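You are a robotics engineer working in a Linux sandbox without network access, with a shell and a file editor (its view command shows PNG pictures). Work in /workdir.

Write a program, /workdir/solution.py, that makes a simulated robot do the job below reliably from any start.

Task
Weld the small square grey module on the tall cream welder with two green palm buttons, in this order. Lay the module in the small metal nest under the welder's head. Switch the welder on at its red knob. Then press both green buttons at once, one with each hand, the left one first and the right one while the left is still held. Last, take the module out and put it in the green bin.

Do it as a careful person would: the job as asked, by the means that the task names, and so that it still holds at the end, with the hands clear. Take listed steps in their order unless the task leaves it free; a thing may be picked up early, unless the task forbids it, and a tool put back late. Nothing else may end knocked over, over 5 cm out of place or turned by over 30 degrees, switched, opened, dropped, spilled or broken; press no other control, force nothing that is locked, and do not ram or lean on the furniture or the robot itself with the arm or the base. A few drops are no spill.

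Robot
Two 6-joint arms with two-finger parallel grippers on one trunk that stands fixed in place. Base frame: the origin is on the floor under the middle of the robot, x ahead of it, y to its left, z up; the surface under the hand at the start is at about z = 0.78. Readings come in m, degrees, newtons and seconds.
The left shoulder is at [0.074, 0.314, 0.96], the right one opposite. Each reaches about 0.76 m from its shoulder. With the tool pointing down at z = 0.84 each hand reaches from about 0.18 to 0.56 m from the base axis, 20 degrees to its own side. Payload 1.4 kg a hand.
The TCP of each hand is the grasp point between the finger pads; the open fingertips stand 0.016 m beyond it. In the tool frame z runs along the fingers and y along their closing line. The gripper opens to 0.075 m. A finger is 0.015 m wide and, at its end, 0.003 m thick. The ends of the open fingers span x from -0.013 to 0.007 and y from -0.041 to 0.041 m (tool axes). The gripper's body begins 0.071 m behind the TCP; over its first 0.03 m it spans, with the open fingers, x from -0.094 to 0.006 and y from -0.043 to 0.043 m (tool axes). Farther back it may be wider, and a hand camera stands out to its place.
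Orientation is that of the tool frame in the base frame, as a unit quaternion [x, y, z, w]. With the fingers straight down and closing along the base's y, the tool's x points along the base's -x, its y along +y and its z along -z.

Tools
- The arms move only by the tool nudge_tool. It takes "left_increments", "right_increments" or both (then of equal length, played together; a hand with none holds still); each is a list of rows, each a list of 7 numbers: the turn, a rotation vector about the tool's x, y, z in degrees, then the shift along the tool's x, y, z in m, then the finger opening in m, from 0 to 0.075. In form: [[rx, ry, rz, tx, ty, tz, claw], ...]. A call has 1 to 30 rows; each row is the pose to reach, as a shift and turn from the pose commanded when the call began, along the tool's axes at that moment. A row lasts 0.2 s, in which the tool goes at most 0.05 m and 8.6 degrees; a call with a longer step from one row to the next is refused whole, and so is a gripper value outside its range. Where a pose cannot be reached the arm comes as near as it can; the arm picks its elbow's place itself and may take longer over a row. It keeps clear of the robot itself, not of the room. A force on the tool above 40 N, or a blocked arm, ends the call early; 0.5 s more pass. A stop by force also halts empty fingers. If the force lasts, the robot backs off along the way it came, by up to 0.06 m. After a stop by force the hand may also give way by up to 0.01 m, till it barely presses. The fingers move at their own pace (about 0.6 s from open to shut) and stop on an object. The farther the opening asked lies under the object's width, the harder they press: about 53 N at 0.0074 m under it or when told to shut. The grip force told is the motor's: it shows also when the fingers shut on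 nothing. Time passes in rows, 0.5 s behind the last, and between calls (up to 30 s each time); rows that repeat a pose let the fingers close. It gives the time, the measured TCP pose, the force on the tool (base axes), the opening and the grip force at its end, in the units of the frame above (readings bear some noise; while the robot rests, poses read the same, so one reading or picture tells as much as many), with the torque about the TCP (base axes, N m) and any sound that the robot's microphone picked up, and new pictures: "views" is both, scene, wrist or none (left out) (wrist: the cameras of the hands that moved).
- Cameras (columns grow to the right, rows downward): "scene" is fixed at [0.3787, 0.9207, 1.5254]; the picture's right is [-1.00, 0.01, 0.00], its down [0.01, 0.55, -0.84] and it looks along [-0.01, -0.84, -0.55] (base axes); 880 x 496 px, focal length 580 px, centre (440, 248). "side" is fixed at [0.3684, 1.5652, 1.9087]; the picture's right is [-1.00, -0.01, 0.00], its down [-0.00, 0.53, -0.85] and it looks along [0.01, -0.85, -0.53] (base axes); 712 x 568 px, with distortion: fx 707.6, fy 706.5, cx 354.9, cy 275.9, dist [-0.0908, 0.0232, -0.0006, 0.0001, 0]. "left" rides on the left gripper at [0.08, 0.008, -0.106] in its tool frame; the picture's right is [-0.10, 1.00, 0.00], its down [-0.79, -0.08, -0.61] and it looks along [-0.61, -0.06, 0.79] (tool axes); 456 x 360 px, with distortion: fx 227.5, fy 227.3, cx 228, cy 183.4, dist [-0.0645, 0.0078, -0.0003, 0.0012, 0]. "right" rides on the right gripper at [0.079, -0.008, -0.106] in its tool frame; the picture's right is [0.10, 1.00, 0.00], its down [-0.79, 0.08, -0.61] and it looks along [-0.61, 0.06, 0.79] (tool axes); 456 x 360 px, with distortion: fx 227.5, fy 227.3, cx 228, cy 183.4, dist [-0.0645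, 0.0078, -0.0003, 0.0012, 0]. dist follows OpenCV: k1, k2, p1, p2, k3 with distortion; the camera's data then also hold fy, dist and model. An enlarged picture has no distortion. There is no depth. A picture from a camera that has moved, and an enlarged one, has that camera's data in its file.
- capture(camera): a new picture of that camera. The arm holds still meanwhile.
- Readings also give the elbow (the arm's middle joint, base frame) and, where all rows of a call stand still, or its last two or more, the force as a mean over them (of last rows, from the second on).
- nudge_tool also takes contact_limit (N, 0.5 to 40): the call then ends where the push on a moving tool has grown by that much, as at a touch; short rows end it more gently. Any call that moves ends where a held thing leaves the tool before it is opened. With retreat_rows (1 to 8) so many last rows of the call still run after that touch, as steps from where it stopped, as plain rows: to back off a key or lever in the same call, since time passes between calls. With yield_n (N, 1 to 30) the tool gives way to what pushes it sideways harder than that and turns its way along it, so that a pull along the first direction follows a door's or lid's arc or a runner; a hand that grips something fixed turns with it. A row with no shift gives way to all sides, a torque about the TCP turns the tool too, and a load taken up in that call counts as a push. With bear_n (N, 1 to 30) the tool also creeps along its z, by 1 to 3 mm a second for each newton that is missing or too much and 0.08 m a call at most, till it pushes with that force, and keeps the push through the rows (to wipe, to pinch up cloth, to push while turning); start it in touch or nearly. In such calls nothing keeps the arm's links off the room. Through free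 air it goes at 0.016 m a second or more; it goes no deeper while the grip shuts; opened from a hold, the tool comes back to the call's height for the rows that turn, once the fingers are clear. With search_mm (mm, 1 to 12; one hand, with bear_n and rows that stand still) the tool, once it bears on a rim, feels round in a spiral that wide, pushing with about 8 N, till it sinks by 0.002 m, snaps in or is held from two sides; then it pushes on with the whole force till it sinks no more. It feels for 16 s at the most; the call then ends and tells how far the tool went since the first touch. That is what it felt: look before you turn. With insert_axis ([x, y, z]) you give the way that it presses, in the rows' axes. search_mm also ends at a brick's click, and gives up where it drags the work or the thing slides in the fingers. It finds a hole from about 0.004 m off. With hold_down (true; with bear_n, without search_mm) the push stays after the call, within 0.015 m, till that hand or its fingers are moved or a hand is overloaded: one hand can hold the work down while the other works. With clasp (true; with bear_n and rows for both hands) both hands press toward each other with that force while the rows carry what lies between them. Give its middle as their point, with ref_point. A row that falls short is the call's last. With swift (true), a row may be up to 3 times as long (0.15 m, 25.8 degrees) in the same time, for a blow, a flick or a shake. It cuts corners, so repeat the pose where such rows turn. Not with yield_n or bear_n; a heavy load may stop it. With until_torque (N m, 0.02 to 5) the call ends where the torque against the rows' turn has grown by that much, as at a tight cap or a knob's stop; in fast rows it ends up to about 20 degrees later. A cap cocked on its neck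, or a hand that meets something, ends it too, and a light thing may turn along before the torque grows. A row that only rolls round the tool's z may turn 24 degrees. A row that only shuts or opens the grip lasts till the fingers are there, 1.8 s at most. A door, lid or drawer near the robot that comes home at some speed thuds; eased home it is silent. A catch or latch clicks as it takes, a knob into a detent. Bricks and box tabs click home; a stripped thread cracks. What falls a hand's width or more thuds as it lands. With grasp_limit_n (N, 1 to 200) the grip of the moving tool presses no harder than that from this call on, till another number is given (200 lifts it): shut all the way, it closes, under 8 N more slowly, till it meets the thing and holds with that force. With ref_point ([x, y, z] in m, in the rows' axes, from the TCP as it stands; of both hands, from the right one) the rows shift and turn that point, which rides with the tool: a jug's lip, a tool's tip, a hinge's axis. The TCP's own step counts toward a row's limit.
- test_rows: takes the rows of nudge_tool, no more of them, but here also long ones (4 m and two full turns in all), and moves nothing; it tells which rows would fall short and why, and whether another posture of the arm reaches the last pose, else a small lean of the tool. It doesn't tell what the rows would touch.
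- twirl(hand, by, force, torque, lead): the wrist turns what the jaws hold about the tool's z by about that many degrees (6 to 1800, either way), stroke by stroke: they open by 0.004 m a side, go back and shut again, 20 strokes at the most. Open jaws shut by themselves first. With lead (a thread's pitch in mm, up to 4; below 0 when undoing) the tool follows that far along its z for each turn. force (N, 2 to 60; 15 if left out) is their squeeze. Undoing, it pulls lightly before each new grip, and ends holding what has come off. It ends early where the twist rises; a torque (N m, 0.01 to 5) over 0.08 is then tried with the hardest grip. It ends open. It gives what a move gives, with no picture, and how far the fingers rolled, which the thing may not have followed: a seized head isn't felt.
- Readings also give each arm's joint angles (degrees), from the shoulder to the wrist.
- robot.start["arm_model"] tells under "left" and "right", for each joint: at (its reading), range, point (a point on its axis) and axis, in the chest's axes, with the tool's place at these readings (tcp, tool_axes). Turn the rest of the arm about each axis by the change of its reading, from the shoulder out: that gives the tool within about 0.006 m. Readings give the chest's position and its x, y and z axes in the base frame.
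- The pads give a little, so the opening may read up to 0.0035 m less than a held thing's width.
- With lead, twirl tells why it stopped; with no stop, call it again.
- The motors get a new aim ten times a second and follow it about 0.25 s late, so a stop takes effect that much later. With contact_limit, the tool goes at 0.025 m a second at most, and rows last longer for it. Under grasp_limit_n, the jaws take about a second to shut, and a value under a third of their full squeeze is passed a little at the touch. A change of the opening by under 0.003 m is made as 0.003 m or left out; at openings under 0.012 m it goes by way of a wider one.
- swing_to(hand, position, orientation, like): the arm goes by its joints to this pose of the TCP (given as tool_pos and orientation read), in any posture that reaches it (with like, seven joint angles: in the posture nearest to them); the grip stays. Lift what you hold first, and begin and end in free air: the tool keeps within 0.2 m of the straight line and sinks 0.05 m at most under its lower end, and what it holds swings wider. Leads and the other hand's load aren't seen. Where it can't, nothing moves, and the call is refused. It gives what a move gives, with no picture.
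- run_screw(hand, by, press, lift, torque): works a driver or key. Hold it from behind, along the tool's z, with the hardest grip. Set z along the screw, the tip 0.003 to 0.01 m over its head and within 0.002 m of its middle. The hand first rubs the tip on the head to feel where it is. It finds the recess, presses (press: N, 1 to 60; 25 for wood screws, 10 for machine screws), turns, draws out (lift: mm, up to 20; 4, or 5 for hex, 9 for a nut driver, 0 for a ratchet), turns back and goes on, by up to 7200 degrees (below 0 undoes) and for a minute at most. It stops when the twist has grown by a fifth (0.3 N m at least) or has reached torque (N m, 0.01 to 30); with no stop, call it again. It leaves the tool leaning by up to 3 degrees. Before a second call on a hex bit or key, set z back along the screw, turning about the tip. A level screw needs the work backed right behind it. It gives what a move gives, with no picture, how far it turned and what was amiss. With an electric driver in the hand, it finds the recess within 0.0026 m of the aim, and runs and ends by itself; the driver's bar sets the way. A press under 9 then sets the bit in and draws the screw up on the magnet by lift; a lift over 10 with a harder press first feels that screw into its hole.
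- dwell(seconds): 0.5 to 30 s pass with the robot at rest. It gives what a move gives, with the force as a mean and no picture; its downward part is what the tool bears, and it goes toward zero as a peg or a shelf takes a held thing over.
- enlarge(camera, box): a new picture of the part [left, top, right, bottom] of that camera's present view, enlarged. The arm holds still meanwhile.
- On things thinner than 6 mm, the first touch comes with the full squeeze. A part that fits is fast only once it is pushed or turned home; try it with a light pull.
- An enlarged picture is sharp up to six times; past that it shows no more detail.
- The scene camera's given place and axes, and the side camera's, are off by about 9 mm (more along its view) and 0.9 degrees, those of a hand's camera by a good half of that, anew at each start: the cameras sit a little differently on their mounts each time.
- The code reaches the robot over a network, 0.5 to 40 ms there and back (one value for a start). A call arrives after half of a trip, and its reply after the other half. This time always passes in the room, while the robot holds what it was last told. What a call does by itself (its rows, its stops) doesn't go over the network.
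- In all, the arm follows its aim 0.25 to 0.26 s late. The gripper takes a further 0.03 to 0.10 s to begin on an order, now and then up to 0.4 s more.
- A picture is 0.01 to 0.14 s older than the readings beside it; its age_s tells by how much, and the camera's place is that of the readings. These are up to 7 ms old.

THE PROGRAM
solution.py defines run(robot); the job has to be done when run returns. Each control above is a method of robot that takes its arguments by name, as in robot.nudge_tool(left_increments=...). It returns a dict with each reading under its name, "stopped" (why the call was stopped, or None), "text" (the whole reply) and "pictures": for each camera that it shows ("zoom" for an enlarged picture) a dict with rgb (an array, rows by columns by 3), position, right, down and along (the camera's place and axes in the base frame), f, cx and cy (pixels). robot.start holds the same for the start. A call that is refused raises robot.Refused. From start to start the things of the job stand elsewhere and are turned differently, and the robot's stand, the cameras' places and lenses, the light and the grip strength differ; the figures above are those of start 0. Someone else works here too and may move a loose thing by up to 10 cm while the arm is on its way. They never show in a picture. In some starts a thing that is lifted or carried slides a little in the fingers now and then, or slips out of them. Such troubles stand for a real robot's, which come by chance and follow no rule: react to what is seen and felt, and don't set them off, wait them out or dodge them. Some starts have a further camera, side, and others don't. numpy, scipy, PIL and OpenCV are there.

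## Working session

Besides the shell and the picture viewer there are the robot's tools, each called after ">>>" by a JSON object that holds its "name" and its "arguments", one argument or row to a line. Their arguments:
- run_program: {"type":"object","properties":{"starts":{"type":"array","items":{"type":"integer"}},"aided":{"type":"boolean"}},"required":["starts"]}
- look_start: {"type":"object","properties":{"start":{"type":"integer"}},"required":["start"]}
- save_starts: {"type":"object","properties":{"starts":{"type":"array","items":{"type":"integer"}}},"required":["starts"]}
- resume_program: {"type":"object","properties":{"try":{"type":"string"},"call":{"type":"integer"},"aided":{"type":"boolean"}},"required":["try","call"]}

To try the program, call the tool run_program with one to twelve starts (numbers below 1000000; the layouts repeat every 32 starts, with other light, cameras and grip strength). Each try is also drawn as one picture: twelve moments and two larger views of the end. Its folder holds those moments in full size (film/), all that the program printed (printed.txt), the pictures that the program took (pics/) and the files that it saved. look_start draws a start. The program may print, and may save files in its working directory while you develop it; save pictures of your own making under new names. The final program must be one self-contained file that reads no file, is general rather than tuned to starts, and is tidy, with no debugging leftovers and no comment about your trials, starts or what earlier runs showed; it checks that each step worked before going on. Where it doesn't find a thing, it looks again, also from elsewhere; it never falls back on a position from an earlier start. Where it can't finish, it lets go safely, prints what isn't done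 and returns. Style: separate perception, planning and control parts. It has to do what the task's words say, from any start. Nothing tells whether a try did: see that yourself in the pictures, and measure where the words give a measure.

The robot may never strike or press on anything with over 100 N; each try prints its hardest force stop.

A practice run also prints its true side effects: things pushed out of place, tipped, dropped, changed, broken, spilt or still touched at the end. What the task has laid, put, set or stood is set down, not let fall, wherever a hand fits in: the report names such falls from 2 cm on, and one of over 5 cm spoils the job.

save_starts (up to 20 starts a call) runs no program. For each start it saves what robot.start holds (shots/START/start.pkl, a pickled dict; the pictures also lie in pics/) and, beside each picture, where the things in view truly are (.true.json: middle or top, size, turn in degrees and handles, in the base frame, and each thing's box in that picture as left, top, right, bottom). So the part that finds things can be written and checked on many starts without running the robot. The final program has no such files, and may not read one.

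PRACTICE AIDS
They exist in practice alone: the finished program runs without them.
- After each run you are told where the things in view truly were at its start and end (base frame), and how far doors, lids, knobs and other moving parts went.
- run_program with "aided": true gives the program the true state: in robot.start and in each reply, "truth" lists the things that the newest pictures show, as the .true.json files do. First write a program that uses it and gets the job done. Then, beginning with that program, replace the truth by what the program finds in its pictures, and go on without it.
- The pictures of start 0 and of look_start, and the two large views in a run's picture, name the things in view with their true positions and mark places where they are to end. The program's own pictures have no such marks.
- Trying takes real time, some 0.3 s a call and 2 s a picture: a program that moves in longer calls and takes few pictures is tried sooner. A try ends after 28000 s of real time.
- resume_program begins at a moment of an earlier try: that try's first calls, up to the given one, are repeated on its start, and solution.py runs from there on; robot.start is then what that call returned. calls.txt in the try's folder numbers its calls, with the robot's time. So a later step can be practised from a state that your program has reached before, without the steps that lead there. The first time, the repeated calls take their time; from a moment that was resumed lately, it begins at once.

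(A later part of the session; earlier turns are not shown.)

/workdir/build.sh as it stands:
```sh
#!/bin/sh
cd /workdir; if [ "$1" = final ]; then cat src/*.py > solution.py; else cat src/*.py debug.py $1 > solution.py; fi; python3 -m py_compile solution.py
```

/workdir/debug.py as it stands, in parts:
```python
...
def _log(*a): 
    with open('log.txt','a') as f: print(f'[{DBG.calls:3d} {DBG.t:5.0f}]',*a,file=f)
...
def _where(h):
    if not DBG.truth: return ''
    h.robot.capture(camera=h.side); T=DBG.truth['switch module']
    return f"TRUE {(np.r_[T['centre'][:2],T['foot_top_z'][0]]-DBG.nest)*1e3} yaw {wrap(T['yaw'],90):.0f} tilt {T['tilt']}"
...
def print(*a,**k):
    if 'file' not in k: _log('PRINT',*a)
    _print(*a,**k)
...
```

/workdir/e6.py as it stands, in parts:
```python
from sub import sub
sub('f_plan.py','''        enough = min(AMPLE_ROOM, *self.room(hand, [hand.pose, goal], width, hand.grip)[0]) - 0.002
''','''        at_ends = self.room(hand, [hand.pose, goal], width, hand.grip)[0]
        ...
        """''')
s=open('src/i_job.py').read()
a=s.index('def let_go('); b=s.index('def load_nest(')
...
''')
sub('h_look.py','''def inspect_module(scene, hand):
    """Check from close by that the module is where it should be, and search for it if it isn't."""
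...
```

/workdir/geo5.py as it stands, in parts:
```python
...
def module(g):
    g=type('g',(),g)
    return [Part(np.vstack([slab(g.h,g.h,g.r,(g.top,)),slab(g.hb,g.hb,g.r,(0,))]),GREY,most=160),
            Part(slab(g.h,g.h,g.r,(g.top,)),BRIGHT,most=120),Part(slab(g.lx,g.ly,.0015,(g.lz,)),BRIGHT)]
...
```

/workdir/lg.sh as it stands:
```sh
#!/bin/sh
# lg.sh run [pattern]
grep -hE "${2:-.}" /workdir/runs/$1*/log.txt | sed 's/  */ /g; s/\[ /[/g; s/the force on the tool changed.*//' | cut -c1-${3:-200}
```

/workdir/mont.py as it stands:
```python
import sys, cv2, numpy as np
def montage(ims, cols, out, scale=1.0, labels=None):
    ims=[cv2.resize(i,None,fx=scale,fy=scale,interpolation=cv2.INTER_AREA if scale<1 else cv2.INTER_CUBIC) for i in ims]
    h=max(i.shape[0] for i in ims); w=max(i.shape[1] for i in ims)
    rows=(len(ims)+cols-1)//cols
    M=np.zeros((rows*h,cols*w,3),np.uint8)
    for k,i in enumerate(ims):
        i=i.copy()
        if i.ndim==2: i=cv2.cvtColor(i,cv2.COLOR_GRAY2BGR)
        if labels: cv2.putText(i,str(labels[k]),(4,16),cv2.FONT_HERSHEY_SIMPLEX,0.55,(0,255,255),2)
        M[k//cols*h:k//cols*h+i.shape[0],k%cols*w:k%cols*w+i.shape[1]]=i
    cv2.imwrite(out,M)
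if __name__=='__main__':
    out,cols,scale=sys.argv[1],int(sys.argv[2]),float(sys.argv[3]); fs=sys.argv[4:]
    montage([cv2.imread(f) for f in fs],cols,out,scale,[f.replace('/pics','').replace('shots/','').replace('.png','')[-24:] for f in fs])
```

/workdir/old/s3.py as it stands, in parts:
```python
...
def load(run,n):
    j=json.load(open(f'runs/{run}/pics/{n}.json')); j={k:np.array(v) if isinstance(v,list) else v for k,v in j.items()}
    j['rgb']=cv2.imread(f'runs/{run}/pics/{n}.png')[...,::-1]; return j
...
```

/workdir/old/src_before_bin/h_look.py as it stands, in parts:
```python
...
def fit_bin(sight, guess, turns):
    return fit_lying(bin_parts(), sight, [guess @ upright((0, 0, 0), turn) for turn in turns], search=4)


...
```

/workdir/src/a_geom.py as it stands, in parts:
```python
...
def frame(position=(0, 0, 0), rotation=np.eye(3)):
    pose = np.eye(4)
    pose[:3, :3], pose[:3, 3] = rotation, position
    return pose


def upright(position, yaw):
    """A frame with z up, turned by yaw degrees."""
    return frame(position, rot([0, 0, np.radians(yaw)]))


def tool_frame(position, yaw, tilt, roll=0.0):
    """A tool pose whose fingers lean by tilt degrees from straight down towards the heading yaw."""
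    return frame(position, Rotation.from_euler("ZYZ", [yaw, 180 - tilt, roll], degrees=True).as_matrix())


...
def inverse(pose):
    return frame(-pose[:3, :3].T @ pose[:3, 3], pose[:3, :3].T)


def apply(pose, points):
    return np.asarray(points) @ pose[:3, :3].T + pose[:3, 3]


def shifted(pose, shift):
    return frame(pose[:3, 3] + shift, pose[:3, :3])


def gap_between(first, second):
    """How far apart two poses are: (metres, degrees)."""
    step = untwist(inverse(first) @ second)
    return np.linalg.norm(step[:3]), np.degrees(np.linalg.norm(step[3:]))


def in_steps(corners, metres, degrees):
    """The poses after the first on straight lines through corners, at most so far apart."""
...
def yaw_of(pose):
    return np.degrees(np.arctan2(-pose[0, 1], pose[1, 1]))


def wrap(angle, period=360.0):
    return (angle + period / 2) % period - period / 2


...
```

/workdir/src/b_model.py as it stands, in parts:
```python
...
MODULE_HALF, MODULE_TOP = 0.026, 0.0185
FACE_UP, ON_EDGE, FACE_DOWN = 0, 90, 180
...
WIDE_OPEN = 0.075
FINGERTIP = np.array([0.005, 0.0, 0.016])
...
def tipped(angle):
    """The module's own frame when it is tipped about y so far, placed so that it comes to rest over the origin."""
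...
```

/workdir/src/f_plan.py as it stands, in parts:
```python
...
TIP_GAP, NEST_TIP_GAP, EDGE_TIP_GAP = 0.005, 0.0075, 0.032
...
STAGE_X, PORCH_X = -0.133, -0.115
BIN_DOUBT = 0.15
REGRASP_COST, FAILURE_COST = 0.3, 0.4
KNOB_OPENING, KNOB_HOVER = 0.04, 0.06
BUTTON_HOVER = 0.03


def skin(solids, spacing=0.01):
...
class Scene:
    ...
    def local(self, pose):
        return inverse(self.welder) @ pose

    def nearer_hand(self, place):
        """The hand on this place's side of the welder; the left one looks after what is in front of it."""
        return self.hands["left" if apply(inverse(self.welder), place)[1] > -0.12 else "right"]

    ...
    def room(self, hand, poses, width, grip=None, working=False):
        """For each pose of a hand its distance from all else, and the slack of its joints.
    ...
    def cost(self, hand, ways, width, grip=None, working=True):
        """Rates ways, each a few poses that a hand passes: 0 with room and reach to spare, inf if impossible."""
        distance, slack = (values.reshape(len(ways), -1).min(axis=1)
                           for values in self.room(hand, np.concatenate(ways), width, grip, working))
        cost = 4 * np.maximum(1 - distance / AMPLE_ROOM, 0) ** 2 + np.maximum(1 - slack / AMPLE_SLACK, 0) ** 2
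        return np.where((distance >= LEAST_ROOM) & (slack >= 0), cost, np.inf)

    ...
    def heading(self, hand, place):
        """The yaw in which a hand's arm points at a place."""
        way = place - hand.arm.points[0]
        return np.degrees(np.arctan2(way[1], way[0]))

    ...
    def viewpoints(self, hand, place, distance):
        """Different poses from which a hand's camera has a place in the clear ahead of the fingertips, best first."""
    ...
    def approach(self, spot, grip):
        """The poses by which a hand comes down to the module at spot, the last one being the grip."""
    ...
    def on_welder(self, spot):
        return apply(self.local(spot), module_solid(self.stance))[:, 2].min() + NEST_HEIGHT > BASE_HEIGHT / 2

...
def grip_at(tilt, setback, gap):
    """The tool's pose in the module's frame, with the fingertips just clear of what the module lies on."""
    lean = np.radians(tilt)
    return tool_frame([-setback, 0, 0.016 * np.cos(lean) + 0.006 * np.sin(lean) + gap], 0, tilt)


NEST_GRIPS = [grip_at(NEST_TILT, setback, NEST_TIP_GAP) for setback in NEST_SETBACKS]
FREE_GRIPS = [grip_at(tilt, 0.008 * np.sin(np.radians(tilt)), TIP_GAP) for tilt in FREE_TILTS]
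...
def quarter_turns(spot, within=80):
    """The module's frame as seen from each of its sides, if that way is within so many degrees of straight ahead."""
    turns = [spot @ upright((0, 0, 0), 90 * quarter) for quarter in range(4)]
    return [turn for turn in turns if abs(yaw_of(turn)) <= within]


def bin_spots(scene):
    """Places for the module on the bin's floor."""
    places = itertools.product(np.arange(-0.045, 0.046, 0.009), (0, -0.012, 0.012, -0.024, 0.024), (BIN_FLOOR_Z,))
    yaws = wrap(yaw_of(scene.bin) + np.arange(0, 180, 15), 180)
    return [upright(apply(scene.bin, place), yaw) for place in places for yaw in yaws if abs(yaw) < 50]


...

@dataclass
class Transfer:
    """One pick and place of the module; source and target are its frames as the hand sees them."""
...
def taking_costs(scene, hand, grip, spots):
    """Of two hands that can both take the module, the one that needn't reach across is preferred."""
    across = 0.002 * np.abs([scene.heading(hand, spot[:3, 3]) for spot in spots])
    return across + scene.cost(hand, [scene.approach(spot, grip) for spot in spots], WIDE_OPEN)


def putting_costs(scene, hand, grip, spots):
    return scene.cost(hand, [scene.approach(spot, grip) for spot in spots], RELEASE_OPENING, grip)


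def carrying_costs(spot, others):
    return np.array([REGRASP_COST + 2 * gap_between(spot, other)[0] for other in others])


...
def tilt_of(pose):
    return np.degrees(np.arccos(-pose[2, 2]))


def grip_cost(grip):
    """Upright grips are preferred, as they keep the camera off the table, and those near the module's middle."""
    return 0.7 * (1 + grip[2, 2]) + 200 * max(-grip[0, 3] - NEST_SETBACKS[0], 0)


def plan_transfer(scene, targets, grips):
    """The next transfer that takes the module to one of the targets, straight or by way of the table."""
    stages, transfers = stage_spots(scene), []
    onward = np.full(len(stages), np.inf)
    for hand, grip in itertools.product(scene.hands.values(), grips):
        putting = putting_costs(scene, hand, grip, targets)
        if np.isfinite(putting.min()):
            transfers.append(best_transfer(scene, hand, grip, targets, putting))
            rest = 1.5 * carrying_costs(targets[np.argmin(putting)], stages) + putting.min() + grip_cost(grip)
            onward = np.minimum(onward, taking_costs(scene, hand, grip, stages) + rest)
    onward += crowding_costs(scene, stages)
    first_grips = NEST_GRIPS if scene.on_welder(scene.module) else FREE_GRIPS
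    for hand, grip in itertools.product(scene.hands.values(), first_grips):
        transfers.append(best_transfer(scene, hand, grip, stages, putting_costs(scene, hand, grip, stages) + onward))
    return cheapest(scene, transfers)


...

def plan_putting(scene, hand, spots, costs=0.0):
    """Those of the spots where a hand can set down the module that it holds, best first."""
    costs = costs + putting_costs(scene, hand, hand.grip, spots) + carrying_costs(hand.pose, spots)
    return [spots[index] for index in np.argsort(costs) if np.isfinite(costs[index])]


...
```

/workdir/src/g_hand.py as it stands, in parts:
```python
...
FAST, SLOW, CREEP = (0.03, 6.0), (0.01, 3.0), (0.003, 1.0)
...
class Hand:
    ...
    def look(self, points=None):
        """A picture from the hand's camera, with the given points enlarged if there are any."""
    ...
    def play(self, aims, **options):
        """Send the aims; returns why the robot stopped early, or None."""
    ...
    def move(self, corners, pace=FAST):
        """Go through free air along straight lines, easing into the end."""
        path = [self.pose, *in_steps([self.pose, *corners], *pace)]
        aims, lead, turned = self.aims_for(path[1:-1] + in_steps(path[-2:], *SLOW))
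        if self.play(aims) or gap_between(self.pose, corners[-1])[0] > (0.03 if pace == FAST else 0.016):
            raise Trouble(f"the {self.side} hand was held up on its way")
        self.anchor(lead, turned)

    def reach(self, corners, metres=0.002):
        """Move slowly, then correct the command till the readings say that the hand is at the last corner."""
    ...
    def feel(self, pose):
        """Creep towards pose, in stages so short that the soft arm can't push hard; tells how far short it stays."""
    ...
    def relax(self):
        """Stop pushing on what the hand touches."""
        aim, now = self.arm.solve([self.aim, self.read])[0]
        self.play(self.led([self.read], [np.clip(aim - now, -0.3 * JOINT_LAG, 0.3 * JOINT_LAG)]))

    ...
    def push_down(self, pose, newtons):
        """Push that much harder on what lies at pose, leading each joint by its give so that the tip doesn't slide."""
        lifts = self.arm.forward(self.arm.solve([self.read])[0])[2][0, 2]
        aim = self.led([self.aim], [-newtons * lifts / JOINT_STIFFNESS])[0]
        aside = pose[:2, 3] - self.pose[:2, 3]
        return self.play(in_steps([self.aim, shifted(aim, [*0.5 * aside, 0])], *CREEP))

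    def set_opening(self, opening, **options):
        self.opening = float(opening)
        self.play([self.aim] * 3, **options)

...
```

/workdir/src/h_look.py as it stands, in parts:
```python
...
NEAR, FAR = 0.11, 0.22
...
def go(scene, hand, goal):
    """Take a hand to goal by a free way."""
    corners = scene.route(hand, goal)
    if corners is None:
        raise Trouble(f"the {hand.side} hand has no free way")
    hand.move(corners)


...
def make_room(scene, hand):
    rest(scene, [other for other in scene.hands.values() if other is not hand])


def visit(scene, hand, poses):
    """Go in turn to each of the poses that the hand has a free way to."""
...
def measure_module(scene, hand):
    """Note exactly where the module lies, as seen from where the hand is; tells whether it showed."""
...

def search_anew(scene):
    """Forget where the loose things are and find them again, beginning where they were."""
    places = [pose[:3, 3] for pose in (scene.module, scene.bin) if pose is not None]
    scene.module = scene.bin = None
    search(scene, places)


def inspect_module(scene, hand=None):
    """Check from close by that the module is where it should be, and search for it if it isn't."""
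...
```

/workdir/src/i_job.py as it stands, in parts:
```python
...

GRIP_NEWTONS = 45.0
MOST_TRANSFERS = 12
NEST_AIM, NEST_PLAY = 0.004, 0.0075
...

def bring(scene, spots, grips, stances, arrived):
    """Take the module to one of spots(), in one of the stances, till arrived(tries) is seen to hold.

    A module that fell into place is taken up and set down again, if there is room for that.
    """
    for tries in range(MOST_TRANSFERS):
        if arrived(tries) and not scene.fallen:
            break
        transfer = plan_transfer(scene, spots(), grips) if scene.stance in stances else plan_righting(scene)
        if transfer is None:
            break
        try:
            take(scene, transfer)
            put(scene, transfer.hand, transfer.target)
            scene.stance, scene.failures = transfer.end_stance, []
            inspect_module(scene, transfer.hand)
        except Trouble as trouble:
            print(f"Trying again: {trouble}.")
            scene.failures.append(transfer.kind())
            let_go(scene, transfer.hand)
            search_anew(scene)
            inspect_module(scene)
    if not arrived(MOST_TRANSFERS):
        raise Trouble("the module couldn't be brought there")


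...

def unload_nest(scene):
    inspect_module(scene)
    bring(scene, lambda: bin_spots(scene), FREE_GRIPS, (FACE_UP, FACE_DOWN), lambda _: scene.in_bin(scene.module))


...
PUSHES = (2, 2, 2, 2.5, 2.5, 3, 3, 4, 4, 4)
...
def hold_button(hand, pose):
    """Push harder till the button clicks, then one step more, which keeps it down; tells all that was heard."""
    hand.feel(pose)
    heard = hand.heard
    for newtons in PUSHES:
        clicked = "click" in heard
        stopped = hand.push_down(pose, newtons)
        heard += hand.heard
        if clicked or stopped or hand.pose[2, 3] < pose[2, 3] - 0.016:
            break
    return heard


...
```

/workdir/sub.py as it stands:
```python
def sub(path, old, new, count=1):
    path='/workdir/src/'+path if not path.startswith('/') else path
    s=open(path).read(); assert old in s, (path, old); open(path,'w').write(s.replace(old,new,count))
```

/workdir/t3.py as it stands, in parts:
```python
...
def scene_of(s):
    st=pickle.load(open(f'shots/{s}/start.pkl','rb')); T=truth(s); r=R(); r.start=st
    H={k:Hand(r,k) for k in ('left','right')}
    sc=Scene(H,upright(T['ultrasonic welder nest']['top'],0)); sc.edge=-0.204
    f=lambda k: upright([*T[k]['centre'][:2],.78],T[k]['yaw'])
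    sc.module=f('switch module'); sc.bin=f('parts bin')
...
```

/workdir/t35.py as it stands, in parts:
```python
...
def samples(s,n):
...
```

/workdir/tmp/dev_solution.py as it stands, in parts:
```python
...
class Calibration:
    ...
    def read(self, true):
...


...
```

```bash
cd /workdir; cat > /tmp/e.py <<'E'
import sys; sys.path.insert(0,'/workdir')
from sub import sub
sub('f_plan.py','''BIN_DOUBT = 0.15
REGRASP_COST, FAILURE_COST = 0.3, 0.4
''','''BIN_DOUBT, BIN_LEAN = 0.15, -30
REGRASP_COST, FAILURE_COST, LEAN_COST = 0.3, 0.4, 1.0
''')
sub('f_plan.py','''    """Places for the module on the bin's floor."""
''','''    """Places for the module on the bin's floor: level or, for the hand to reach farther, on its rear edge."""
''')
sub('f_plan.py','''    return [upright(apply(scene.bin, place), yaw) for place in places for yaw in yaws if abs(yaw) < 50]
''','''    level = [upright(apply(scene.bin, place), yaw) for place in places for yaw in yaws if abs(yaw) < 50]
    return level + [spot @ tipped(BIN_LEAN) for spot in level[::2]]
''')
sub('f_plan.py','''@dataclass
class Transfer:''','''def leaning_costs(spots):
    return LEAN_COST * (np.array(spots)[:, 2, 2] < 0.99)


@dataclass
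class Transfer:''')
sub('f_plan.py','''        putting = putting_costs(scene, hand, grip, targets)
        if np''','''        putting = putting_costs(scene, hand, grip, targets) + leaning_costs(targets)
        if np''')
sub('f_plan.py','''    costs = costs + putting_costs(scene, hand, hand.grip, spots) + carrying_costs(hand.pose, spots)
''','''    costs += leaning_costs(spots) + putting_costs(scene, hand, hand.grip, spots) + carrying_costs(hand.pose, spots)
''')
sub('h_look.py','''def search_anew(scene):''','''def inspect_bin(scene):
    """Improve on where the bin is taken to be, by a look with the nearer hand."""
    hand = scene.nearer_hand(scene.bin[:3, 3])
    for _ in visit(scene, hand, scene.viewpoints(hand, scene.bin[:3, 3], FAR)[:1]):
        found = fit_bin(hand.look(), scene.bin, np.arange(-15, 16, 7.5))
        scene.bin = scene.bin if found is None else found


def search_anew(scene):''')
sub('i_job.py','''def unload_nest(scene):
''','''def unload_nest(scene):
    inspect_bin(scene)
''')
E
python3 /tmp/e.py; time python3 t3.py 8 14 20 0 | cut -c1-260; (time python3 t35.py 6) > tmp/t35.out 2>&1; cat tmp/t35.out
```

```text
8 l25 y14->(-0.13,0.12,-0) c3.3 d37/24 | l67 y-0->(0.00,0.00,-0) c2.2 d27/9 | l67 y-0->(-0.13,-0.16,-0) c5.3 d10/24 | r52 y-0->(0.09,-0.30,-0) c2.6 d35/8 9
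14 l25 y4->(-0.13,0.12,-0) c3.3 d45/24 | l67 y-0->(0.00,0.00,-0) c2.2 d27/9 | l67 y-0->(-0.13,-0.16,-0) c5.5 d10/24 | r52 y-0->(0.10,-0.30,-0) c2.9 d35/8 9
20 l25 y25->(-0.13,0.12,-0) c3.2 d45/24 | l67 y-0->(0.00,0.00,-0) c2.2 d27/9 | l67 y-0->(-0.13,-0.08,-0) c4.0 d10/24 | r40 y-0->(-0.02,-0.30,-10) c1.5 d37/13 12
0 l25 y-75->(-0.13,0.12,-0) c3.2 d45/24 | l67 y-0->(0.00,0.00,-0) c2.2 d27/9 | l67 y-0->(-0.13,-0.04,-0) c3.6 d10/24 | r25 y-0->(-0.09,-0.27,25) c0.9 d31/21 15
192 fail 8
0 abs(0.630,0.291) rel(0.040,0.191) yaw 5 NONE
4 abs(0.731,0.226) rel(0.041,0.226) yaw -43 NONE
9 abs(0.715,0.257) rel(0.025,0.207) yaw 38 NONE
9 abs(0.762,0.307) rel(0.072,0.257) yaw -44 NONE
9 abs(0.742,0.240) rel(0.052,0.190) yaw 40 NONE
10 abs(0.781,0.283) rel(0.091,0.283) yaw -2 NONE
12 abs(0.759,0.255) rel(0.069,0.255) yaw -1 NONE
18 abs(0.766,0.334) rel(0.076,0.284) yaw 9 NONE

real	1m45.926s
user	3m22.236s
sys	0m6.754s
real	0m45.659s
user	0m44.750s
sys	0m1.096s
```

```bash
cd /workdir; cat > t55.py <<'E'
from t35 import *
import dev
def feasible(sc,p,grips,width):
    S=quarter_turns(p,100); return min(sc.cost(h,[sc.approach(q,g) for q in S],width).min() for h in sc.hands.values() for g in grips)
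FAR=[grip_at(t,b,TIP_GAP) for t in (36,44,52) for b in (0.017,0.024)]
def work(s):
    sc,P=samples(s,25); out=[]
    for p in P:
        if np.isfinite(feasible(sc,p,FREE_GRIPS+NEST_GRIPS,.075)): continue
        L=sc.local(p)
        out.append((s,p,f'{s} abs({p[0,3]:.3f},{p[1,3]:.3f}) rel({L[0,3]:.3f},{L[1,3]:.3f}) yaw {wrap(yaw_of(p),90):.0f} far {feasible(sc,p,FAR,.075):.1f} narrow {feasible(sc,p,FREE_GRIPS,.064):.1f} both {feasible(sc,p,FAR,.064):.1f}'))
    return out
if __name__=='__main__':
    R=sum(Pool(2).map(work,range(32)),[]); print(len(R),'of',32*25); pickle.dump(R,open('tmp/hard.pkl','wb'))
    for r in R: print(r[2])
E
time python3 t55.py
```

```text
24 of 800
0 abs(0.630,0.291) rel(0.040,0.191) yaw 5 far inf narrow 2.4 both inf
0 abs(0.635,0.284) rel(0.045,0.184) yaw 5 far inf narrow inf both inf
4 abs(0.731,0.226) rel(0.041,0.226) yaw -43 far inf narrow inf both inf
4 abs(0.753,0.212) rel(0.063,0.212) yaw -40 far inf narrow inf both inf
4 abs(0.723,0.217) rel(0.033,0.217) yaw -41 far 1.6 narrow inf both 1.6
4 abs(0.724,0.241) rel(0.034,0.241) yaw -41 far 2.9 narrow inf both 2.9
8 abs(0.669,0.286) rel(0.029,0.186) yaw 17 far inf narrow inf both inf
9 abs(0.715,0.257) rel(0.025,0.207) yaw 38 far inf narrow inf both 2.6
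9 abs(0.762,0.307) rel(0.072,0.257) yaw -44 far inf narrow inf both inf
9 abs(0.742,0.240) rel(0.052,0.190) yaw 40 far inf narrow inf both inf
9 abs(0.724,0.323) rel(0.034,0.273) yaw 44 far inf narrow inf both inf
9 abs(0.724,0.264) rel(0.034,0.214) yaw 41 far inf narrow inf both inf
9 abs(0.713,0.242) rel(0.023,0.192) yaw 29 far inf narrow inf both inf
9 abs(0.758,0.301) rel(0.068,0.251) yaw 36 far inf narrow inf both inf
9 abs(0.727,0.296) rel(0.037,0.246) yaw -45 far inf narrow inf both inf
9 abs(0.729,0.317) rel(0.039,0.267) yaw 37 far inf narrow inf both inf
10 abs(0.781,0.283) rel(0.091,0.283) yaw -2 far inf narrow inf both inf
10 abs(0.754,0.380) rel(0.064,0.380) yaw -4 far 2.9 narrow inf both 2.9
12 abs(0.759,0.255) rel(0.069,0.255) yaw -1 far 1.2 narrow inf both 1.2
12 abs(0.766,0.229) rel(0.076,0.229) yaw -11 far 1.4 narrow inf both 1.4
12 abs(0.739,0.191) rel(0.049,0.191) yaw 2 far inf narrow inf both inf
12 abs(0.764,0.238) rel(0.074,0.238) yaw -12 far 1.3 narrow inf both 1.3
18 abs(0.766,0.334) rel(0.076,0.284) yaw 9 far 1.2 narrow inf both 1.2
29 abs(0.730,0.240) rel(0.040,0.190) yaw -23 far 1.2 narrow 1.5 both 0.6
real	1m22.260s
user	2m38.654s
sys	0m0.266s
```

```bash
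cd /workdir; echo 'LEAN_COST=-3.0' > x7.py; ./build.sh x7.py; cat sm.sh
```

```text
#!/bin/sh
# sm.sh RUNNO : one short block per start
for d in /workdir/runs/$1_start*; do echo "== $(basename $d) $(tail -1 $d/log.txt)"; grep -hE 'PLAN|Trying|Stopped|STOPPED|wasn|TEXT' $d/log.txt | sed 's/  */ /g; s/\[ /[/g; s/edge -0.[0-9]*//; s/\(\.[0-9]\)[0-9]\{3,\}/\1/g; s/TEXT heard: //; s/the force on the tool changed.*//' | cut -c1-130 | awk '{ if ($0 ~ /\] (click|thud)/) {printf "%s; ", $0; f=1} else { if(f) print ""; f=0; print } } END{if(f) print ""}'; done
```

>>> {"name": "run_program", "arguments": {
  "starts": [136,142,137],
  "aided": true
}}

```text
start 136: the program ran to its end; ended at 296 s after 211 calls; force stops 0; side effects: none; picture: runs/039_start136/film.png
truly, at the start (base frame, m): switch module middle [0.607, 0.337, 0.79], turned -166.0 degrees; ultrasonic welder nest top [0.64, 0.1, 0.825], turned -90.0 degrees; ultrasonic welder power switch middle [0.589, 0.1, 1.07], turned to -0.0 degrees (shut 0.0, open 90.0); ultrasonic welder left palm button middle [0.59, 0.215, 0.822], slid to -0.0 (shut 0.0, open 0.004); ultrasonic welder right palm button middle [0.59, -0.015, 0.822], slid to -0.0 (shut 0.0, open 0.004); parts bin middle [0.75, -0.2, 0.81], turned 0.0 degrees; cross screwdriver middle [0.6, -0.63, 0.795], turned 15.0 degrees; insulating tape middle [0.71, 0.46, 0.789], turned 0.0 degrees
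truly, at the end (base frame, m): switch module middle [0.738, -0.203, 0.794], turned -180.0 degrees; ultrasonic welder nest top [0.64, 0.1, 0.825], turned -90.0 degrees; ultrasonic welder power switch middle [0.589, 0.1, 1.07], turned to 90.0 degrees (shut 0.0, open 90.0); ultrasonic welder left palm button middle [0.59, 0.215, 0.822], slid to -0.0 (shut 0.0, open 0.004); ultrasonic welder right palm button middle [0.59, -0.015, 0.822], slid to -0.0 (shut 0.0, open 0.004); parts bin middle [0.75, -0.2, 0.81], turned 0.0 degrees; cross screwdriver middle [0.6, -0.63, 0.795], turned 15.0 degrees
truly, parts that move: ultrasonic welder power switch turns from 0 (shut) to 90 (open) degrees: -0 at the start, -0 to 90 on the way, 90 at the end; ultrasonic welder left palm button slides from 0 (shut) to 4 (open) mm: -0 at the start, -0 to 4 on the way, -0 at the end; ultrasonic welder right palm button slides from 0 (shut) to 4 (open) mm: -0 at the start, -0 to 4 on the way, -0 at the end; ultrasonic welder tool slides from 0 (shut) to 12 (open) mm: -0 at the start, -0 to 6.8 on the way, -0 at the end; ultrasonic welder ram slides from 0 (shut) to 60 (open) mm: -0 at the start, -0 to 60 on the way, -0 at the end; screw station power switch turns from 0 (shut) to 90 (open) degrees: -0 at the start, -0 to -0 on the way, -0 at the end
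Done: lay the module in the nest.
Done: switch the welder on.
Done: press both green buttons.
Done: put the module in the green bin.

start 142: the program ran to its end; ended at 295 s after 205 calls; force stops 0; side effects: none; picture: runs/039_start142/film.png
truly, at the start (base frame, m): switch module middle [0.588, 0.388, 0.79], turned 94.0 degrees; ultrasonic welder nest top [0.64, 0.1, 0.825], turned -90.0 degrees; ultrasonic welder power switch middle [0.589, 0.1, 1.07], turned to -0.0 degrees (shut 0.0, open 90.0); ultrasonic welder left palm button middle [0.59, 0.215, 0.822], slid to -0.0 (shut 0.0, open 0.004); ultrasonic welder right palm button middle [0.59, -0.015, 0.822], slid to -0.0 (shut 0.0, open 0.004); parts bin middle [0.755, -0.2, 0.81], turned 0.0 degrees; cross screwdriver middle [0.6, -0.63, 0.795], turned 15.0 degrees
truly, at the end (base frame, m): switch module middle [0.735, -0.203, 0.794], turned 89.0 degrees; ultrasonic welder nest top [0.64, 0.1, 0.825], turned -90.0 degrees; ultrasonic welder power switch middle [0.589, 0.1, 1.07], turned to 90.0 degrees (shut 0.0, open 90.0); ultrasonic welder left palm button middle [0.59, 0.215, 0.822], slid to -0.0 (shut 0.0, open 0.004); ultrasonic welder right palm button middle [0.59, -0.015, 0.822], slid to -0.0 (shut 0.0, open 0.004); parts bin middle [0.755, -0.2, 0.81], turned 0.0 degrees; cross screwdriver middle [0.6, -0.63, 0.795], turned 15.0 degrees
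truly, parts that move: ultrasonic welder power switch turns from 0 (shut) to 90 (open) degrees: -0 at the start, -0 to 90 on the way, 90 at the end; ultrasonic welder left palm button slides from 0 (shut) to 4 (open) mm: -0 at the start, -0 to 2.6 on the way, -0 at the end; ultrasonic welder right palm button slides from 0 (shut) to 4 (open) mm: -0 at the start, -0 to 4 on the way, -0 at the end; ultrasonic welder tool slides from 0 (shut) to 12 (open) mm: -0 at the start, -0 to -0 on the way, -0 at the end; ultrasonic welder ram slides from 0 (shut) to 60 (open) mm: -0 at the start, -0 to 6.5 on the way, -0 at the end
Done: lay the module in the nest.
Done: switch the welder on.
Done: press both green buttons.
Done: put the module in the green bin.

start 137: the program ran to its end; ended at 353 s after 233 calls; force stops 0; side effects: none; picture: runs/039_start137/film.png
truly, at the start (base frame, m): switch module middle [0.671, 0.304, 0.79], turned 36.0 degrees; ultrasonic welder nest top [0.69, 0.05, 0.825], turned -90.0 degrees; ultrasonic welder power switch middle [0.639, 0.05, 1.07], turned to -0.0 degrees (shut 0.0, open 90.0); ultrasonic welder left palm button middle [0.64, 0.165, 0.822], slid to -0.0 (shut 0.0, open 0.004); ultrasonic welder right palm button middle [0.64, -0.065, 0.822], slid to -0.0 (shut 0.0, open 0.004); parts bin middle [0.689, -0.236, 0.81], turned 119.0 degrees; insulating tape middle [0.66, 0.41, 0.789], turned 0.0 degrees; ultrasonic welder tool middle [0.69, 0.05, 0.91], slid to -0.0 (shut 0.0, open 0.012); ultrasonic welder ram middle [0.69, 0.05, 1.008], slid to -0.0 (shut 0.0, open 0.06)
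truly, at the end (base frame, m): switch module middle [0.698, -0.224, 0.794], turned 120.0 degrees; ultrasonic welder nest top [0.69, 0.05, 0.825], turned -90.0 degrees; ultrasonic welder power switch middle [0.639, 0.05, 1.07], turned to 90.0 degrees (shut 0.0, open 90.0); ultrasonic welder left palm button middle [0.64, 0.165, 0.822], slid to -0.0 (shut 0.0, open 0.004); ultrasonic welder right palm button middle [0.64, -0.065, 0.822], slid to -0.0 (shut 0.0, open 0.004); parts bin middle [0.689, -0.236, 0.81], turned 119.0 degrees; insulating tape middle [0.66, 0.41, 0.789], turned 0.0 degrees
truly, parts that move: ultrasonic welder power switch turns from 0 (shut) to 90 (open) degrees: -0 at the start, -0 to 90 on the way, 90 at the end; ultrasonic welder left palm button slides from 0 (shut) to 4 (open) mm: -0 at the start, -0 to 4 on the way, -0 at the end; ultrasonic welder right palm button slides from 0 (shut) to 4 (open) mm: -0 at the start, -0 to 4 on the way, -0 at the end; ultrasonic welder tool slides from 0 (shut) to 12 (open) mm: -0 at the start, -0 to -0 on the way, -0 at the end; ultrasonic welder ram slides from 0 (shut) to 60 (open) mm: -0 at the start, -0 to -0 on the way, -0 at the end
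Done: lay the module in the nest.
Done: switch the welder on.
Done: press both green buttons.
Done: put the module in the green bin.
```

```bash
cd /workdir; for s in 136 142 137; do ./lg.sh 039_start$s . 170 | awk '/Done: press both/{p=1} p' | grep -E 'fit_bin|PLAN|over_bin|find_bin|feel|set_down' | tail -9; echo; done; ./lg.sh 039_start142 'push|feel left|click' 170 | tail -8
```

```text
[163 220] feel left short -0.6 miss [-0.4 -0.3 -0.6] rot [-0.1 0.1 0.2] TRUE [-1. 0. 0.] yaw 0 tilt 0
[169 230] reach<set_down left read+ [-0.3 0. -3.8] miss [0.5 -0.1 1.6]
[172 234] feel left short 7.4 miss [1.3 -2.2 7.3] rot [0.2 -0.6 -0.8] TRUE [-128. -195. -45.] yaw 0 tilt 2
[181 244] PLAN right tilt 25 yaw 1 -> [106.5 -305.6 -28. ] 0 cost -1.1 edge -0.21599999999999997 room 32.0 10.200000000000001
[191 264] feel right short 0.2 miss [-0.4 -0. 0.2] rot [0.1 -0.2 0. ] TRUE [-127. -196. -45.] yaw 0 tilt 0
[194 270] go<over_bin right read+ [223.5 -109.9 58.8] miss [-1.4 0.5 4.3]
[196 271] f36 fit_bin sup 1.00 n 172 at [112.6 -306.3 -46.2] -0.9 tilt 0.6 err [2.6 -6.3 -1.2] -0.9 true [110. -300. -45.] 0.0 tilt 0
[197 273] reach<set_down right read+ [-7.6 0.8 -15.2] miss [-2.8 1.5 -10.9]
[202 282] feel right short 7.1 miss [2.1 -0. 7.1] rot [-0.2 -0.8 0.2] TRUE [93. -303. -41.] yaw 0 tilt 31

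[157 219] feel left short 0.1 miss [-0.3 0.3 0.1] rot [0. 0.2 -0.1] TRUE [-1. -3. 0.] yaw 1 tilt 0
[163 228] reach<set_down left read+ [-0.3 -0.1 -3.2] miss [1.3 0. 2.5]
[166 233] feel left short 4.6 miss [1.3 -2.1 4.4] rot [0.1 -0.5 -0.5] TRUE [-134. -201. -45.] yaw 1 tilt 2
[175 242] PLAN right tilt 25 yaw 0 -> [112.9 -307.8 -28. ] 1 cost -1.1 edge -0.21799999999999997 room 35.9 10.200000000000001
[184 262] feel right short 0.6 miss [-0.6 1.2 0.6] rot [-0.1 0.2 -0.1] TRUE [-133. -201. -45.] yaw 1 tilt 0
[187 268] go<over_bin right read+ [235.2 -107.2 60.6] miss [0.1 -0.6 4.4]
[189 269] f39 fit_bin sup 1.00 n 198 at [121.2 -306.8 -41.8] 0.1 tilt 0.7 err [6.2 -6.8 3.2] 0.1 true [115. -300. -45.] 0.0 tilt 0
[190 271] reach<set_down right read+ [-7.7 2.3 -18. ] miss [-3.4 0.6 -13.4]
[196 282] feel right short 10.5 miss [3.1 -0.8 10.4] rot [0.2 -0.8 -0. ] TRUE [101. -302. -41.] yaw 0 tilt 30

[183 271] feel left short 1.1 miss [-0. -0. 1.1] rot [-0.1 0.2 0.1] TRUE [-2. -3. 0.] yaw 0 tilt 0
[191 283] reach<set_down left read+ [-0.6 0.5 -3. ] miss [0.3 0.1 3.6]
[194 287] feel left short 6.7 miss [2.1 -1.7 6.5] rot [0. -0.9 -0.6] TRUE [-129. -79. -45.] yaw 0 tilt 2
[203 296] PLAN right tilt 25 yaw -0 -> [14.2 -274.1 -28. ] 28 cost -1.9 edge -0.21799999999999997 room 29.7 15.5
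[212 319] feel right short -0.0 miss [0.2 -0.9 -0.1] rot [0.1 0.1 -0.1] TRUE [-129. -79. -45.] yaw 0 tilt 0
[215 326] go<over_bin right read+ [134.6 -200.5 51.5] miss [-0.5 -0.5 0.2]
[217 328] f51 fit_bin sup 0.99 n 177 at [1.9 -285.8 -44.2] 28.0 tilt 0.6 err [2.9 0.2 0.8] -1.0 true [-1. -286. -45.] 29.0 tilt 0
[218 329] reach<set_down right read+ [1.3 4.4 -0.5] miss [-0.2 -1.8 0.8]
[223 338] feel right short 7.4 miss [3.9 2.4 7.3] rot [0.2 -0.9 -0.4] TRUE [13. -271. -41.] yaw 29 tilt 29

[125 170] feel left short -0.6 miss [1.6 -0.5 -0.6] rot [0.2 -0.1 -0. ] TRUE [-1. -3. 0.] yaw 1 tilt 0
[126 171] TEXT heard: click
[127 171] push left [1.4 0.6 -2.8] [2.7, -0.1, 2.3] {'left palm button': 0.0022, 'right palm button': -0.0, 'tool': -0.0, 'ram': -0.0}
[130 175] TEXT heard: thud, click
[131 175] push right [-0.6 -0.5 -4.1] [-10.5, -5.6, 0.3] {'left palm button': 0.0023, 'right palm button': 0.002, 'tool': 0.0, 'ram': -0.0}
[133 176] push right [-0.8 0.4 -6.4] [0.4, -0.5, 5.0] {'left palm button': 0.0024, 'right palm button': 0.004, 'tool': -0.0, 'ram': -0.0}
[157 219] feel left short 0.1 miss [-0.3 0.3 0.1] rot [0. 0.2 -0.1] TRUE [-1. -3. 0.] yaw 1 tilt 0
[166 233] feel left short 4.6 miss [1.3 -2.1 4.4] rot [0.1 -0.5 -0.5] TRUE [-134. -201. -45.] yaw 1 tilt 2
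```

```bash
cd /workdir; ./lg.sh 039_start142 . 190 | sed -n '/Done: switch/,/Done: press/p' | tail -17; echo; grep -h "push left" runs/03[0-9]_start*/log.txt | wc -l; python3 - <<'E'
import glob,re
out=[]
for f in sorted(glob.glob('/workdir/runs/0[23]*/log.txt')):
    t=open(f).read(); m=re.findall(r"push right.*'left palm button': (\S+),",t)
    L=re.findall(r"push left.*'left palm button': (\S+),",t)
    if m and L: out.append((round(1e3*min(map(float,m)),1),f.split('/')[3][:12],len(L)))
out.sort(); print(len(out),out[:14])
E
```

```text
[118 161] go<poise right read+ [266.2 357.9 -90.9] miss [0.3 -0.4 2.6]
[121 162] f30 fit_welder sup 0.80 n 284 [1.6 -0.7 2.3 -0.5 -0.7 0.2]
[122 167] opening right 0.0 -> 0.0
[123 168] reach<poise right read+ [15.1 7.5 -39.4] miss [0.5 0.2 3.1]
[124 170] TEXT heard: click
[125 170] feel left short -0.6 miss [1.6 -0.5 -0.6] rot [0.2 -0.1 -0. ] TRUE [-1. -3. 0.] yaw 1 tilt 0
[126 171] TEXT heard: click
[127 171] push left [1.4 0.6 -2.8] [2.7, -0.1, 2.3] {'left palm button': 0.0022, 'right palm button': -0.0, 'tool': -0.0, 'ram': -0.0}
[129 173] feel right short -1.7 miss [-0.5 0.1 -1.7] rot [-0. 0. -0.1] TRUE [-1. -3. 0.] yaw 1 tilt 0
[130 175] TEXT heard: thud, click
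[131 175] push right [-0.6 -0.5 -4.1] [-10.5, -5.6, 0.3] {'left palm button': 0.0023, 'right palm button': 0.002, 'tool': 0.0, 'ram': -0.0}
[133 176] push right [-0.8 0.4 -6.4] [0.4, -0.5, 5.0] {'left palm button': 0.0024, 'right palm button': 0.004, 'tool': -0.0, 'ram': -0.0}
[136 182] press_buttons<carry_out right read+ [-25.2 -13.7 36.2] miss [-1.8 -1.8 -6.3]
[137 183] opening right 0.075 -> 0.0746
[139 186] press_buttons<carry_out left read+ [-14.2 4.7 44.2] miss [2.6 1.1 -2.8]
[140 188] opening left 0.075 -> 0.0746
[140 188] PRINT Done: press both green buttons.

35
37 [(-0.0, '027_start6', 3), (2.0, '033_start3', 1), (2.1, '035_start48', 1), (2.3, '039_start142', 1), (3.5, '025_start29', 4), (3.5, '033_start25', 2), (3.8, '028_start12', 3), (3.9, '035_start43', 3), (4.0, '025_start8', 3), (4.0, '026_start12', 10), (4.0, '026_start14', 3), (4.0, '026_start17', 4), (4.0, '026_start20', 3), (4.0, '026_start23', 3)]
```

```bash
cd /workdir; cp -r src old/src_039; cat > /tmp/e.py <<'E'
import sys; sys.path.insert(0,'/workdir')
from sub import sub
sub('i_job.py','''    for newtons in PUSHES:
        clicked = "click" in heard
''','''    for pushed, newtons in enumerate(PUSHES):
        clicked = pushed and "click" in heard
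''')
sub('f_plan.py','''def plan_putting(''','''def freeing_costs(scene, spots):
    """What it costs at best to take the module at each of these spots on the table."""
    return np.array([min(taking_costs(scene, hand, grip, quarter_turns(spot)).min()
                         for hand, grip in itertools.product(scene.hands.values(), FREE_GRIPS)) for spot in spots])


def plan_drag(scene):
    """For a module that no grip fits: a hand, its pose with shut fingertips on it, and the shift to where one does."""
    shifts = np.c_[DRAG_LENGTH * np.array([[np.cos(a), np.sin(a)] for a in np.radians(range(90, 271, 30))]), [0] * 7]
    here, *onward = freeing_costs(scene, [scene.module, *(shifted(scene.module, shift) for shift in shifts)])
    if np.isfinite(here) or scene.stance == ON_EDGE or scene.on_welder(scene.module):
        return None
    top, best = apply(scene.module, [0, 0, MODULE_TOP]), (np.inf, None)
    for hand, tilt, turn in itertools.product(scene.hands.values(), (30, 40, 50, 58), (0, -20, 20)):
        pose = tool_frame(top, scene.heading(hand, top) + turn, tilt) @ frame(-FINGERTIP)
        ways = [[shifted(pose, part * shift) for part in (0.3, 0.65, 1)] for shift in shifts]
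        costs = scene.cost(hand, ways, 0.0, inverse(scene.module) @ pose) + onward + grip_cost(pose - frame(top))
        costs += scene.cost(hand, [[shifted(pose, [0, 0, BUTTON_HOVER]), pose]], 0.0)
        if costs.min() < best[0]:
            best = (costs.min(), (hand, pose, shifts[np.argmin(costs)]))
    return best[1]


def plan_putting(''')
sub('f_plan.py',''' + onward + grip_cost(pose - frame(top))''',''' + onward + 0.005 * (tilt + abs(turn))''')
sub('f_plan.py','''BUTTON_HOVER = 0.03
''','''BUTTON_HOVER = 0.03
DRAG_LENGTH = 0.06
''')
sub('i_job.py','''def bring(''','''def drag(scene, hand, pose, shift):
    """Slide the module over the table under shut fingertips, unless it has been moved meanwhile."""
    above, planned = shifted(pose, [0, 0, BUTTON_HOVER]), scene.module
    make_room(scene, hand)
    go(scene, hand, above)
    if measure_module(scene, hand) and gap_between(planned, scene.module)[0] < 0.012:
        pose = shifted(pose, scene.module[:3, 3] - planned[:3, 3])
        hand.set_opening(0.0, grasp_limit_n=20)
        hand.reach([shifted(pose, [0, 0, 0.012])], 0.004)
        hand.feel(pose)
        hand.push_down(pose, DRAG_NEWTONS)
        hand.play(in_steps([hand.aim, shifted(hand.aim, shift)], *CREEP))
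        hand.relax()
        scene.module = shifted(scene.module, [*(hand.pose - pose)[:2, 3], 0])
        hand.move([shifted(hand.pose, [0, 0, BUTTON_HOVER])], SLOW)
        hand.set_opening(WIDE_OPEN)
    inspect_module(scene, hand)


def bring(''')
sub('i_job.py','''        if transfer is None:
            break
        try:''','''        if transfer is None:
            way_out = plan_drag(scene)
            if way_out is None:
                break
            drag(scene, *way_out)
            continue
        try:''')
sub('i_job.py','''GRIP_NEWTONS = 45.0
''','''GRIP_NEWTONS, DRAG_NEWTONS = 45.0, 4.0
''')
E
python3 /tmp/e.py; cat > t56.py <<'E'
from t3 import *
from multiprocessing import Pool
def work(r):
    s,p,txt=r; sc=scene_of(s); sc.module=p; t0=time.time(); d=plan_drag(sc)
    if d is None: return txt[:52]+' NONE'
    h,pose,shift=d
    return txt[:52]+f' {h.side} tilt {tilt_of(pose):.0f} yaw {yaw_of(pose):.0f} shift {np.round(shift[:2]*1e3)} room {sc.room(h,[pose],0.0,None,True)[0][0]*1e3:.0f} {time.time()-t0:.1f}s'
if __name__=='__main__':
    print('\n'.join(Pool(2).map(work,pickle.load(open('tmp/hard.pkl','rb')))))
E
python3 t56.py
```

```text
0 abs(0.630,0.291) rel(0.040,0.191) yaw 5 far inf na left tilt 30 yaw -1 shift [ 0. 60.] room 41 1.4s
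0 abs(0.635,0.284) rel(0.045,0.184) yaw 5 far inf na left tilt 30 yaw -2 shift [ 0. 60.] room 35 1.4s
4 abs(0.731,0.226) rel(0.041,0.226) yaw -43 far inf  left tilt 50 yaw -6 shift [-52.  30.] room 27 1.9s
4 abs(0.753,0.212) rel(0.063,0.212) yaw -40 far inf  left tilt 58 yaw -7 shift [-60.   0.] room 4 1.9s
4 abs(0.723,0.217) rel(0.033,0.217) yaw -41 far 1.6  left tilt 50 yaw -7 shift [-52.  30.] room 27 1.8s
4 abs(0.724,0.241) rel(0.034,0.241) yaw -41 far 2.9  left tilt 50 yaw -5 shift [-60.   0.] room 27 1.9s
8 abs(0.669,0.286) rel(0.029,0.186) yaw 17 far inf n left tilt 40 yaw -1 shift [ 0. 60.] room 27 1.8s
9 abs(0.715,0.257) rel(0.025,0.207) yaw 38 far inf n left tilt 50 yaw -4 shift [-30.  52.] room 27 1.7s
9 abs(0.762,0.307) rel(0.072,0.257) yaw -44 far inf  left tilt 58 yaw 1 shift [-60.   0.] room 4 1.8s
9 abs(0.742,0.240) rel(0.052,0.190) yaw 40 far inf n left tilt 50 yaw -5 shift [-52.  30.] room 27 1.8s
9 abs(0.724,0.323) rel(0.034,0.273) yaw 44 far inf n left tilt 50 yaw 2 shift [-52. -30.] room 27 1.8s
9 abs(0.724,0.264) rel(0.034,0.214) yaw 41 far inf n left tilt 50 yaw -3 shift [-52.  30.] room 27 1.8s
9 abs(0.713,0.242) rel(0.023,0.192) yaw 29 far inf n left tilt 50 yaw -5 shift [ 0. 60.] room 24 1.8s
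9 abs(0.758,0.301) rel(0.068,0.251) yaw 36 far inf n left tilt 58 yaw 0 shift [-60.   0.] room 4 1.9s
9 abs(0.727,0.296) rel(0.037,0.246) yaw -45 far inf  left tilt 50 yaw -0 shift [-60.   0.] room 27 1.7s
9 abs(0.729,0.317) rel(0.039,0.267) yaw 37 far inf n left tilt 50 yaw 1 shift [-52. -30.] room 27 1.9s
10 abs(0.781,0.283) rel(0.091,0.283) yaw -2 far inf  left tilt 58 yaw -1 shift [-60.   0.] room 4 1.8s
10 abs(0.754,0.380) rel(0.064,0.380) yaw -4 far 2.9  left tilt 58 yaw 7 shift [-52. -30.] room 4 1.7s
12 abs(0.759,0.255) rel(0.069,0.255) yaw -1 far 1.2  left tilt 58 yaw -4 shift [-60.   0.] room 4 1.6s
12 abs(0.766,0.229) rel(0.076,0.229) yaw -11 far 1.4 left tilt 58 yaw -6 shift [-60.   0.] room 4 1.8s
12 abs(0.739,0.191) rel(0.049,0.191) yaw 2 far inf n left tilt 50 yaw -9 shift [-30.  52.] room 27 1.6s
12 abs(0.764,0.238) rel(0.074,0.238) yaw -12 far 1.3 left tilt 58 yaw -5 shift [-60.   0.] room 4 1.9s
18 abs(0.766,0.334) rel(0.076,0.284) yaw 9 far 1.2 n left tilt 58 yaw 3 shift [-52. -30.] room 4 1.7s
29 abs(0.730,0.240) rel(0.040,0.190) yaw -23 far 1.2 left tilt 50 yaw -5 shift [-30.  52.] room 23 1.8s
```

```bash
cd /workdir; python3 - <<'E'
from sub import sub
sub('f_plan.py','(30, 40, 50, 58), (0, -20, 20)','(30, 40, 48, 54, 58), (0, -20, 20)')
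E
cat > x8.py <<'E'
STEPS=STEPS[:1]
_pt2=plan_transfer; _fc=freeing_costs; _n=[0]
def plan_transfer(*a):
    _n[0]+=1
    return None if _n[0]==1 else _pt2(*a)
def freeing_costs(scene,spots):
    c=_fc(scene,spots); c[0]=np.inf; return c
_dr=drag
def drag(scene,hand,pose,shift):
    _log('DRAG',hand.side,tilt_of(pose),yaw_of(pose),shift*1e3,_where(hand)); _dr(scene,hand,pose,shift); _log('DRAGGED',_where(hand))
E
./build.sh x8.py
```

```text
(no output)
```

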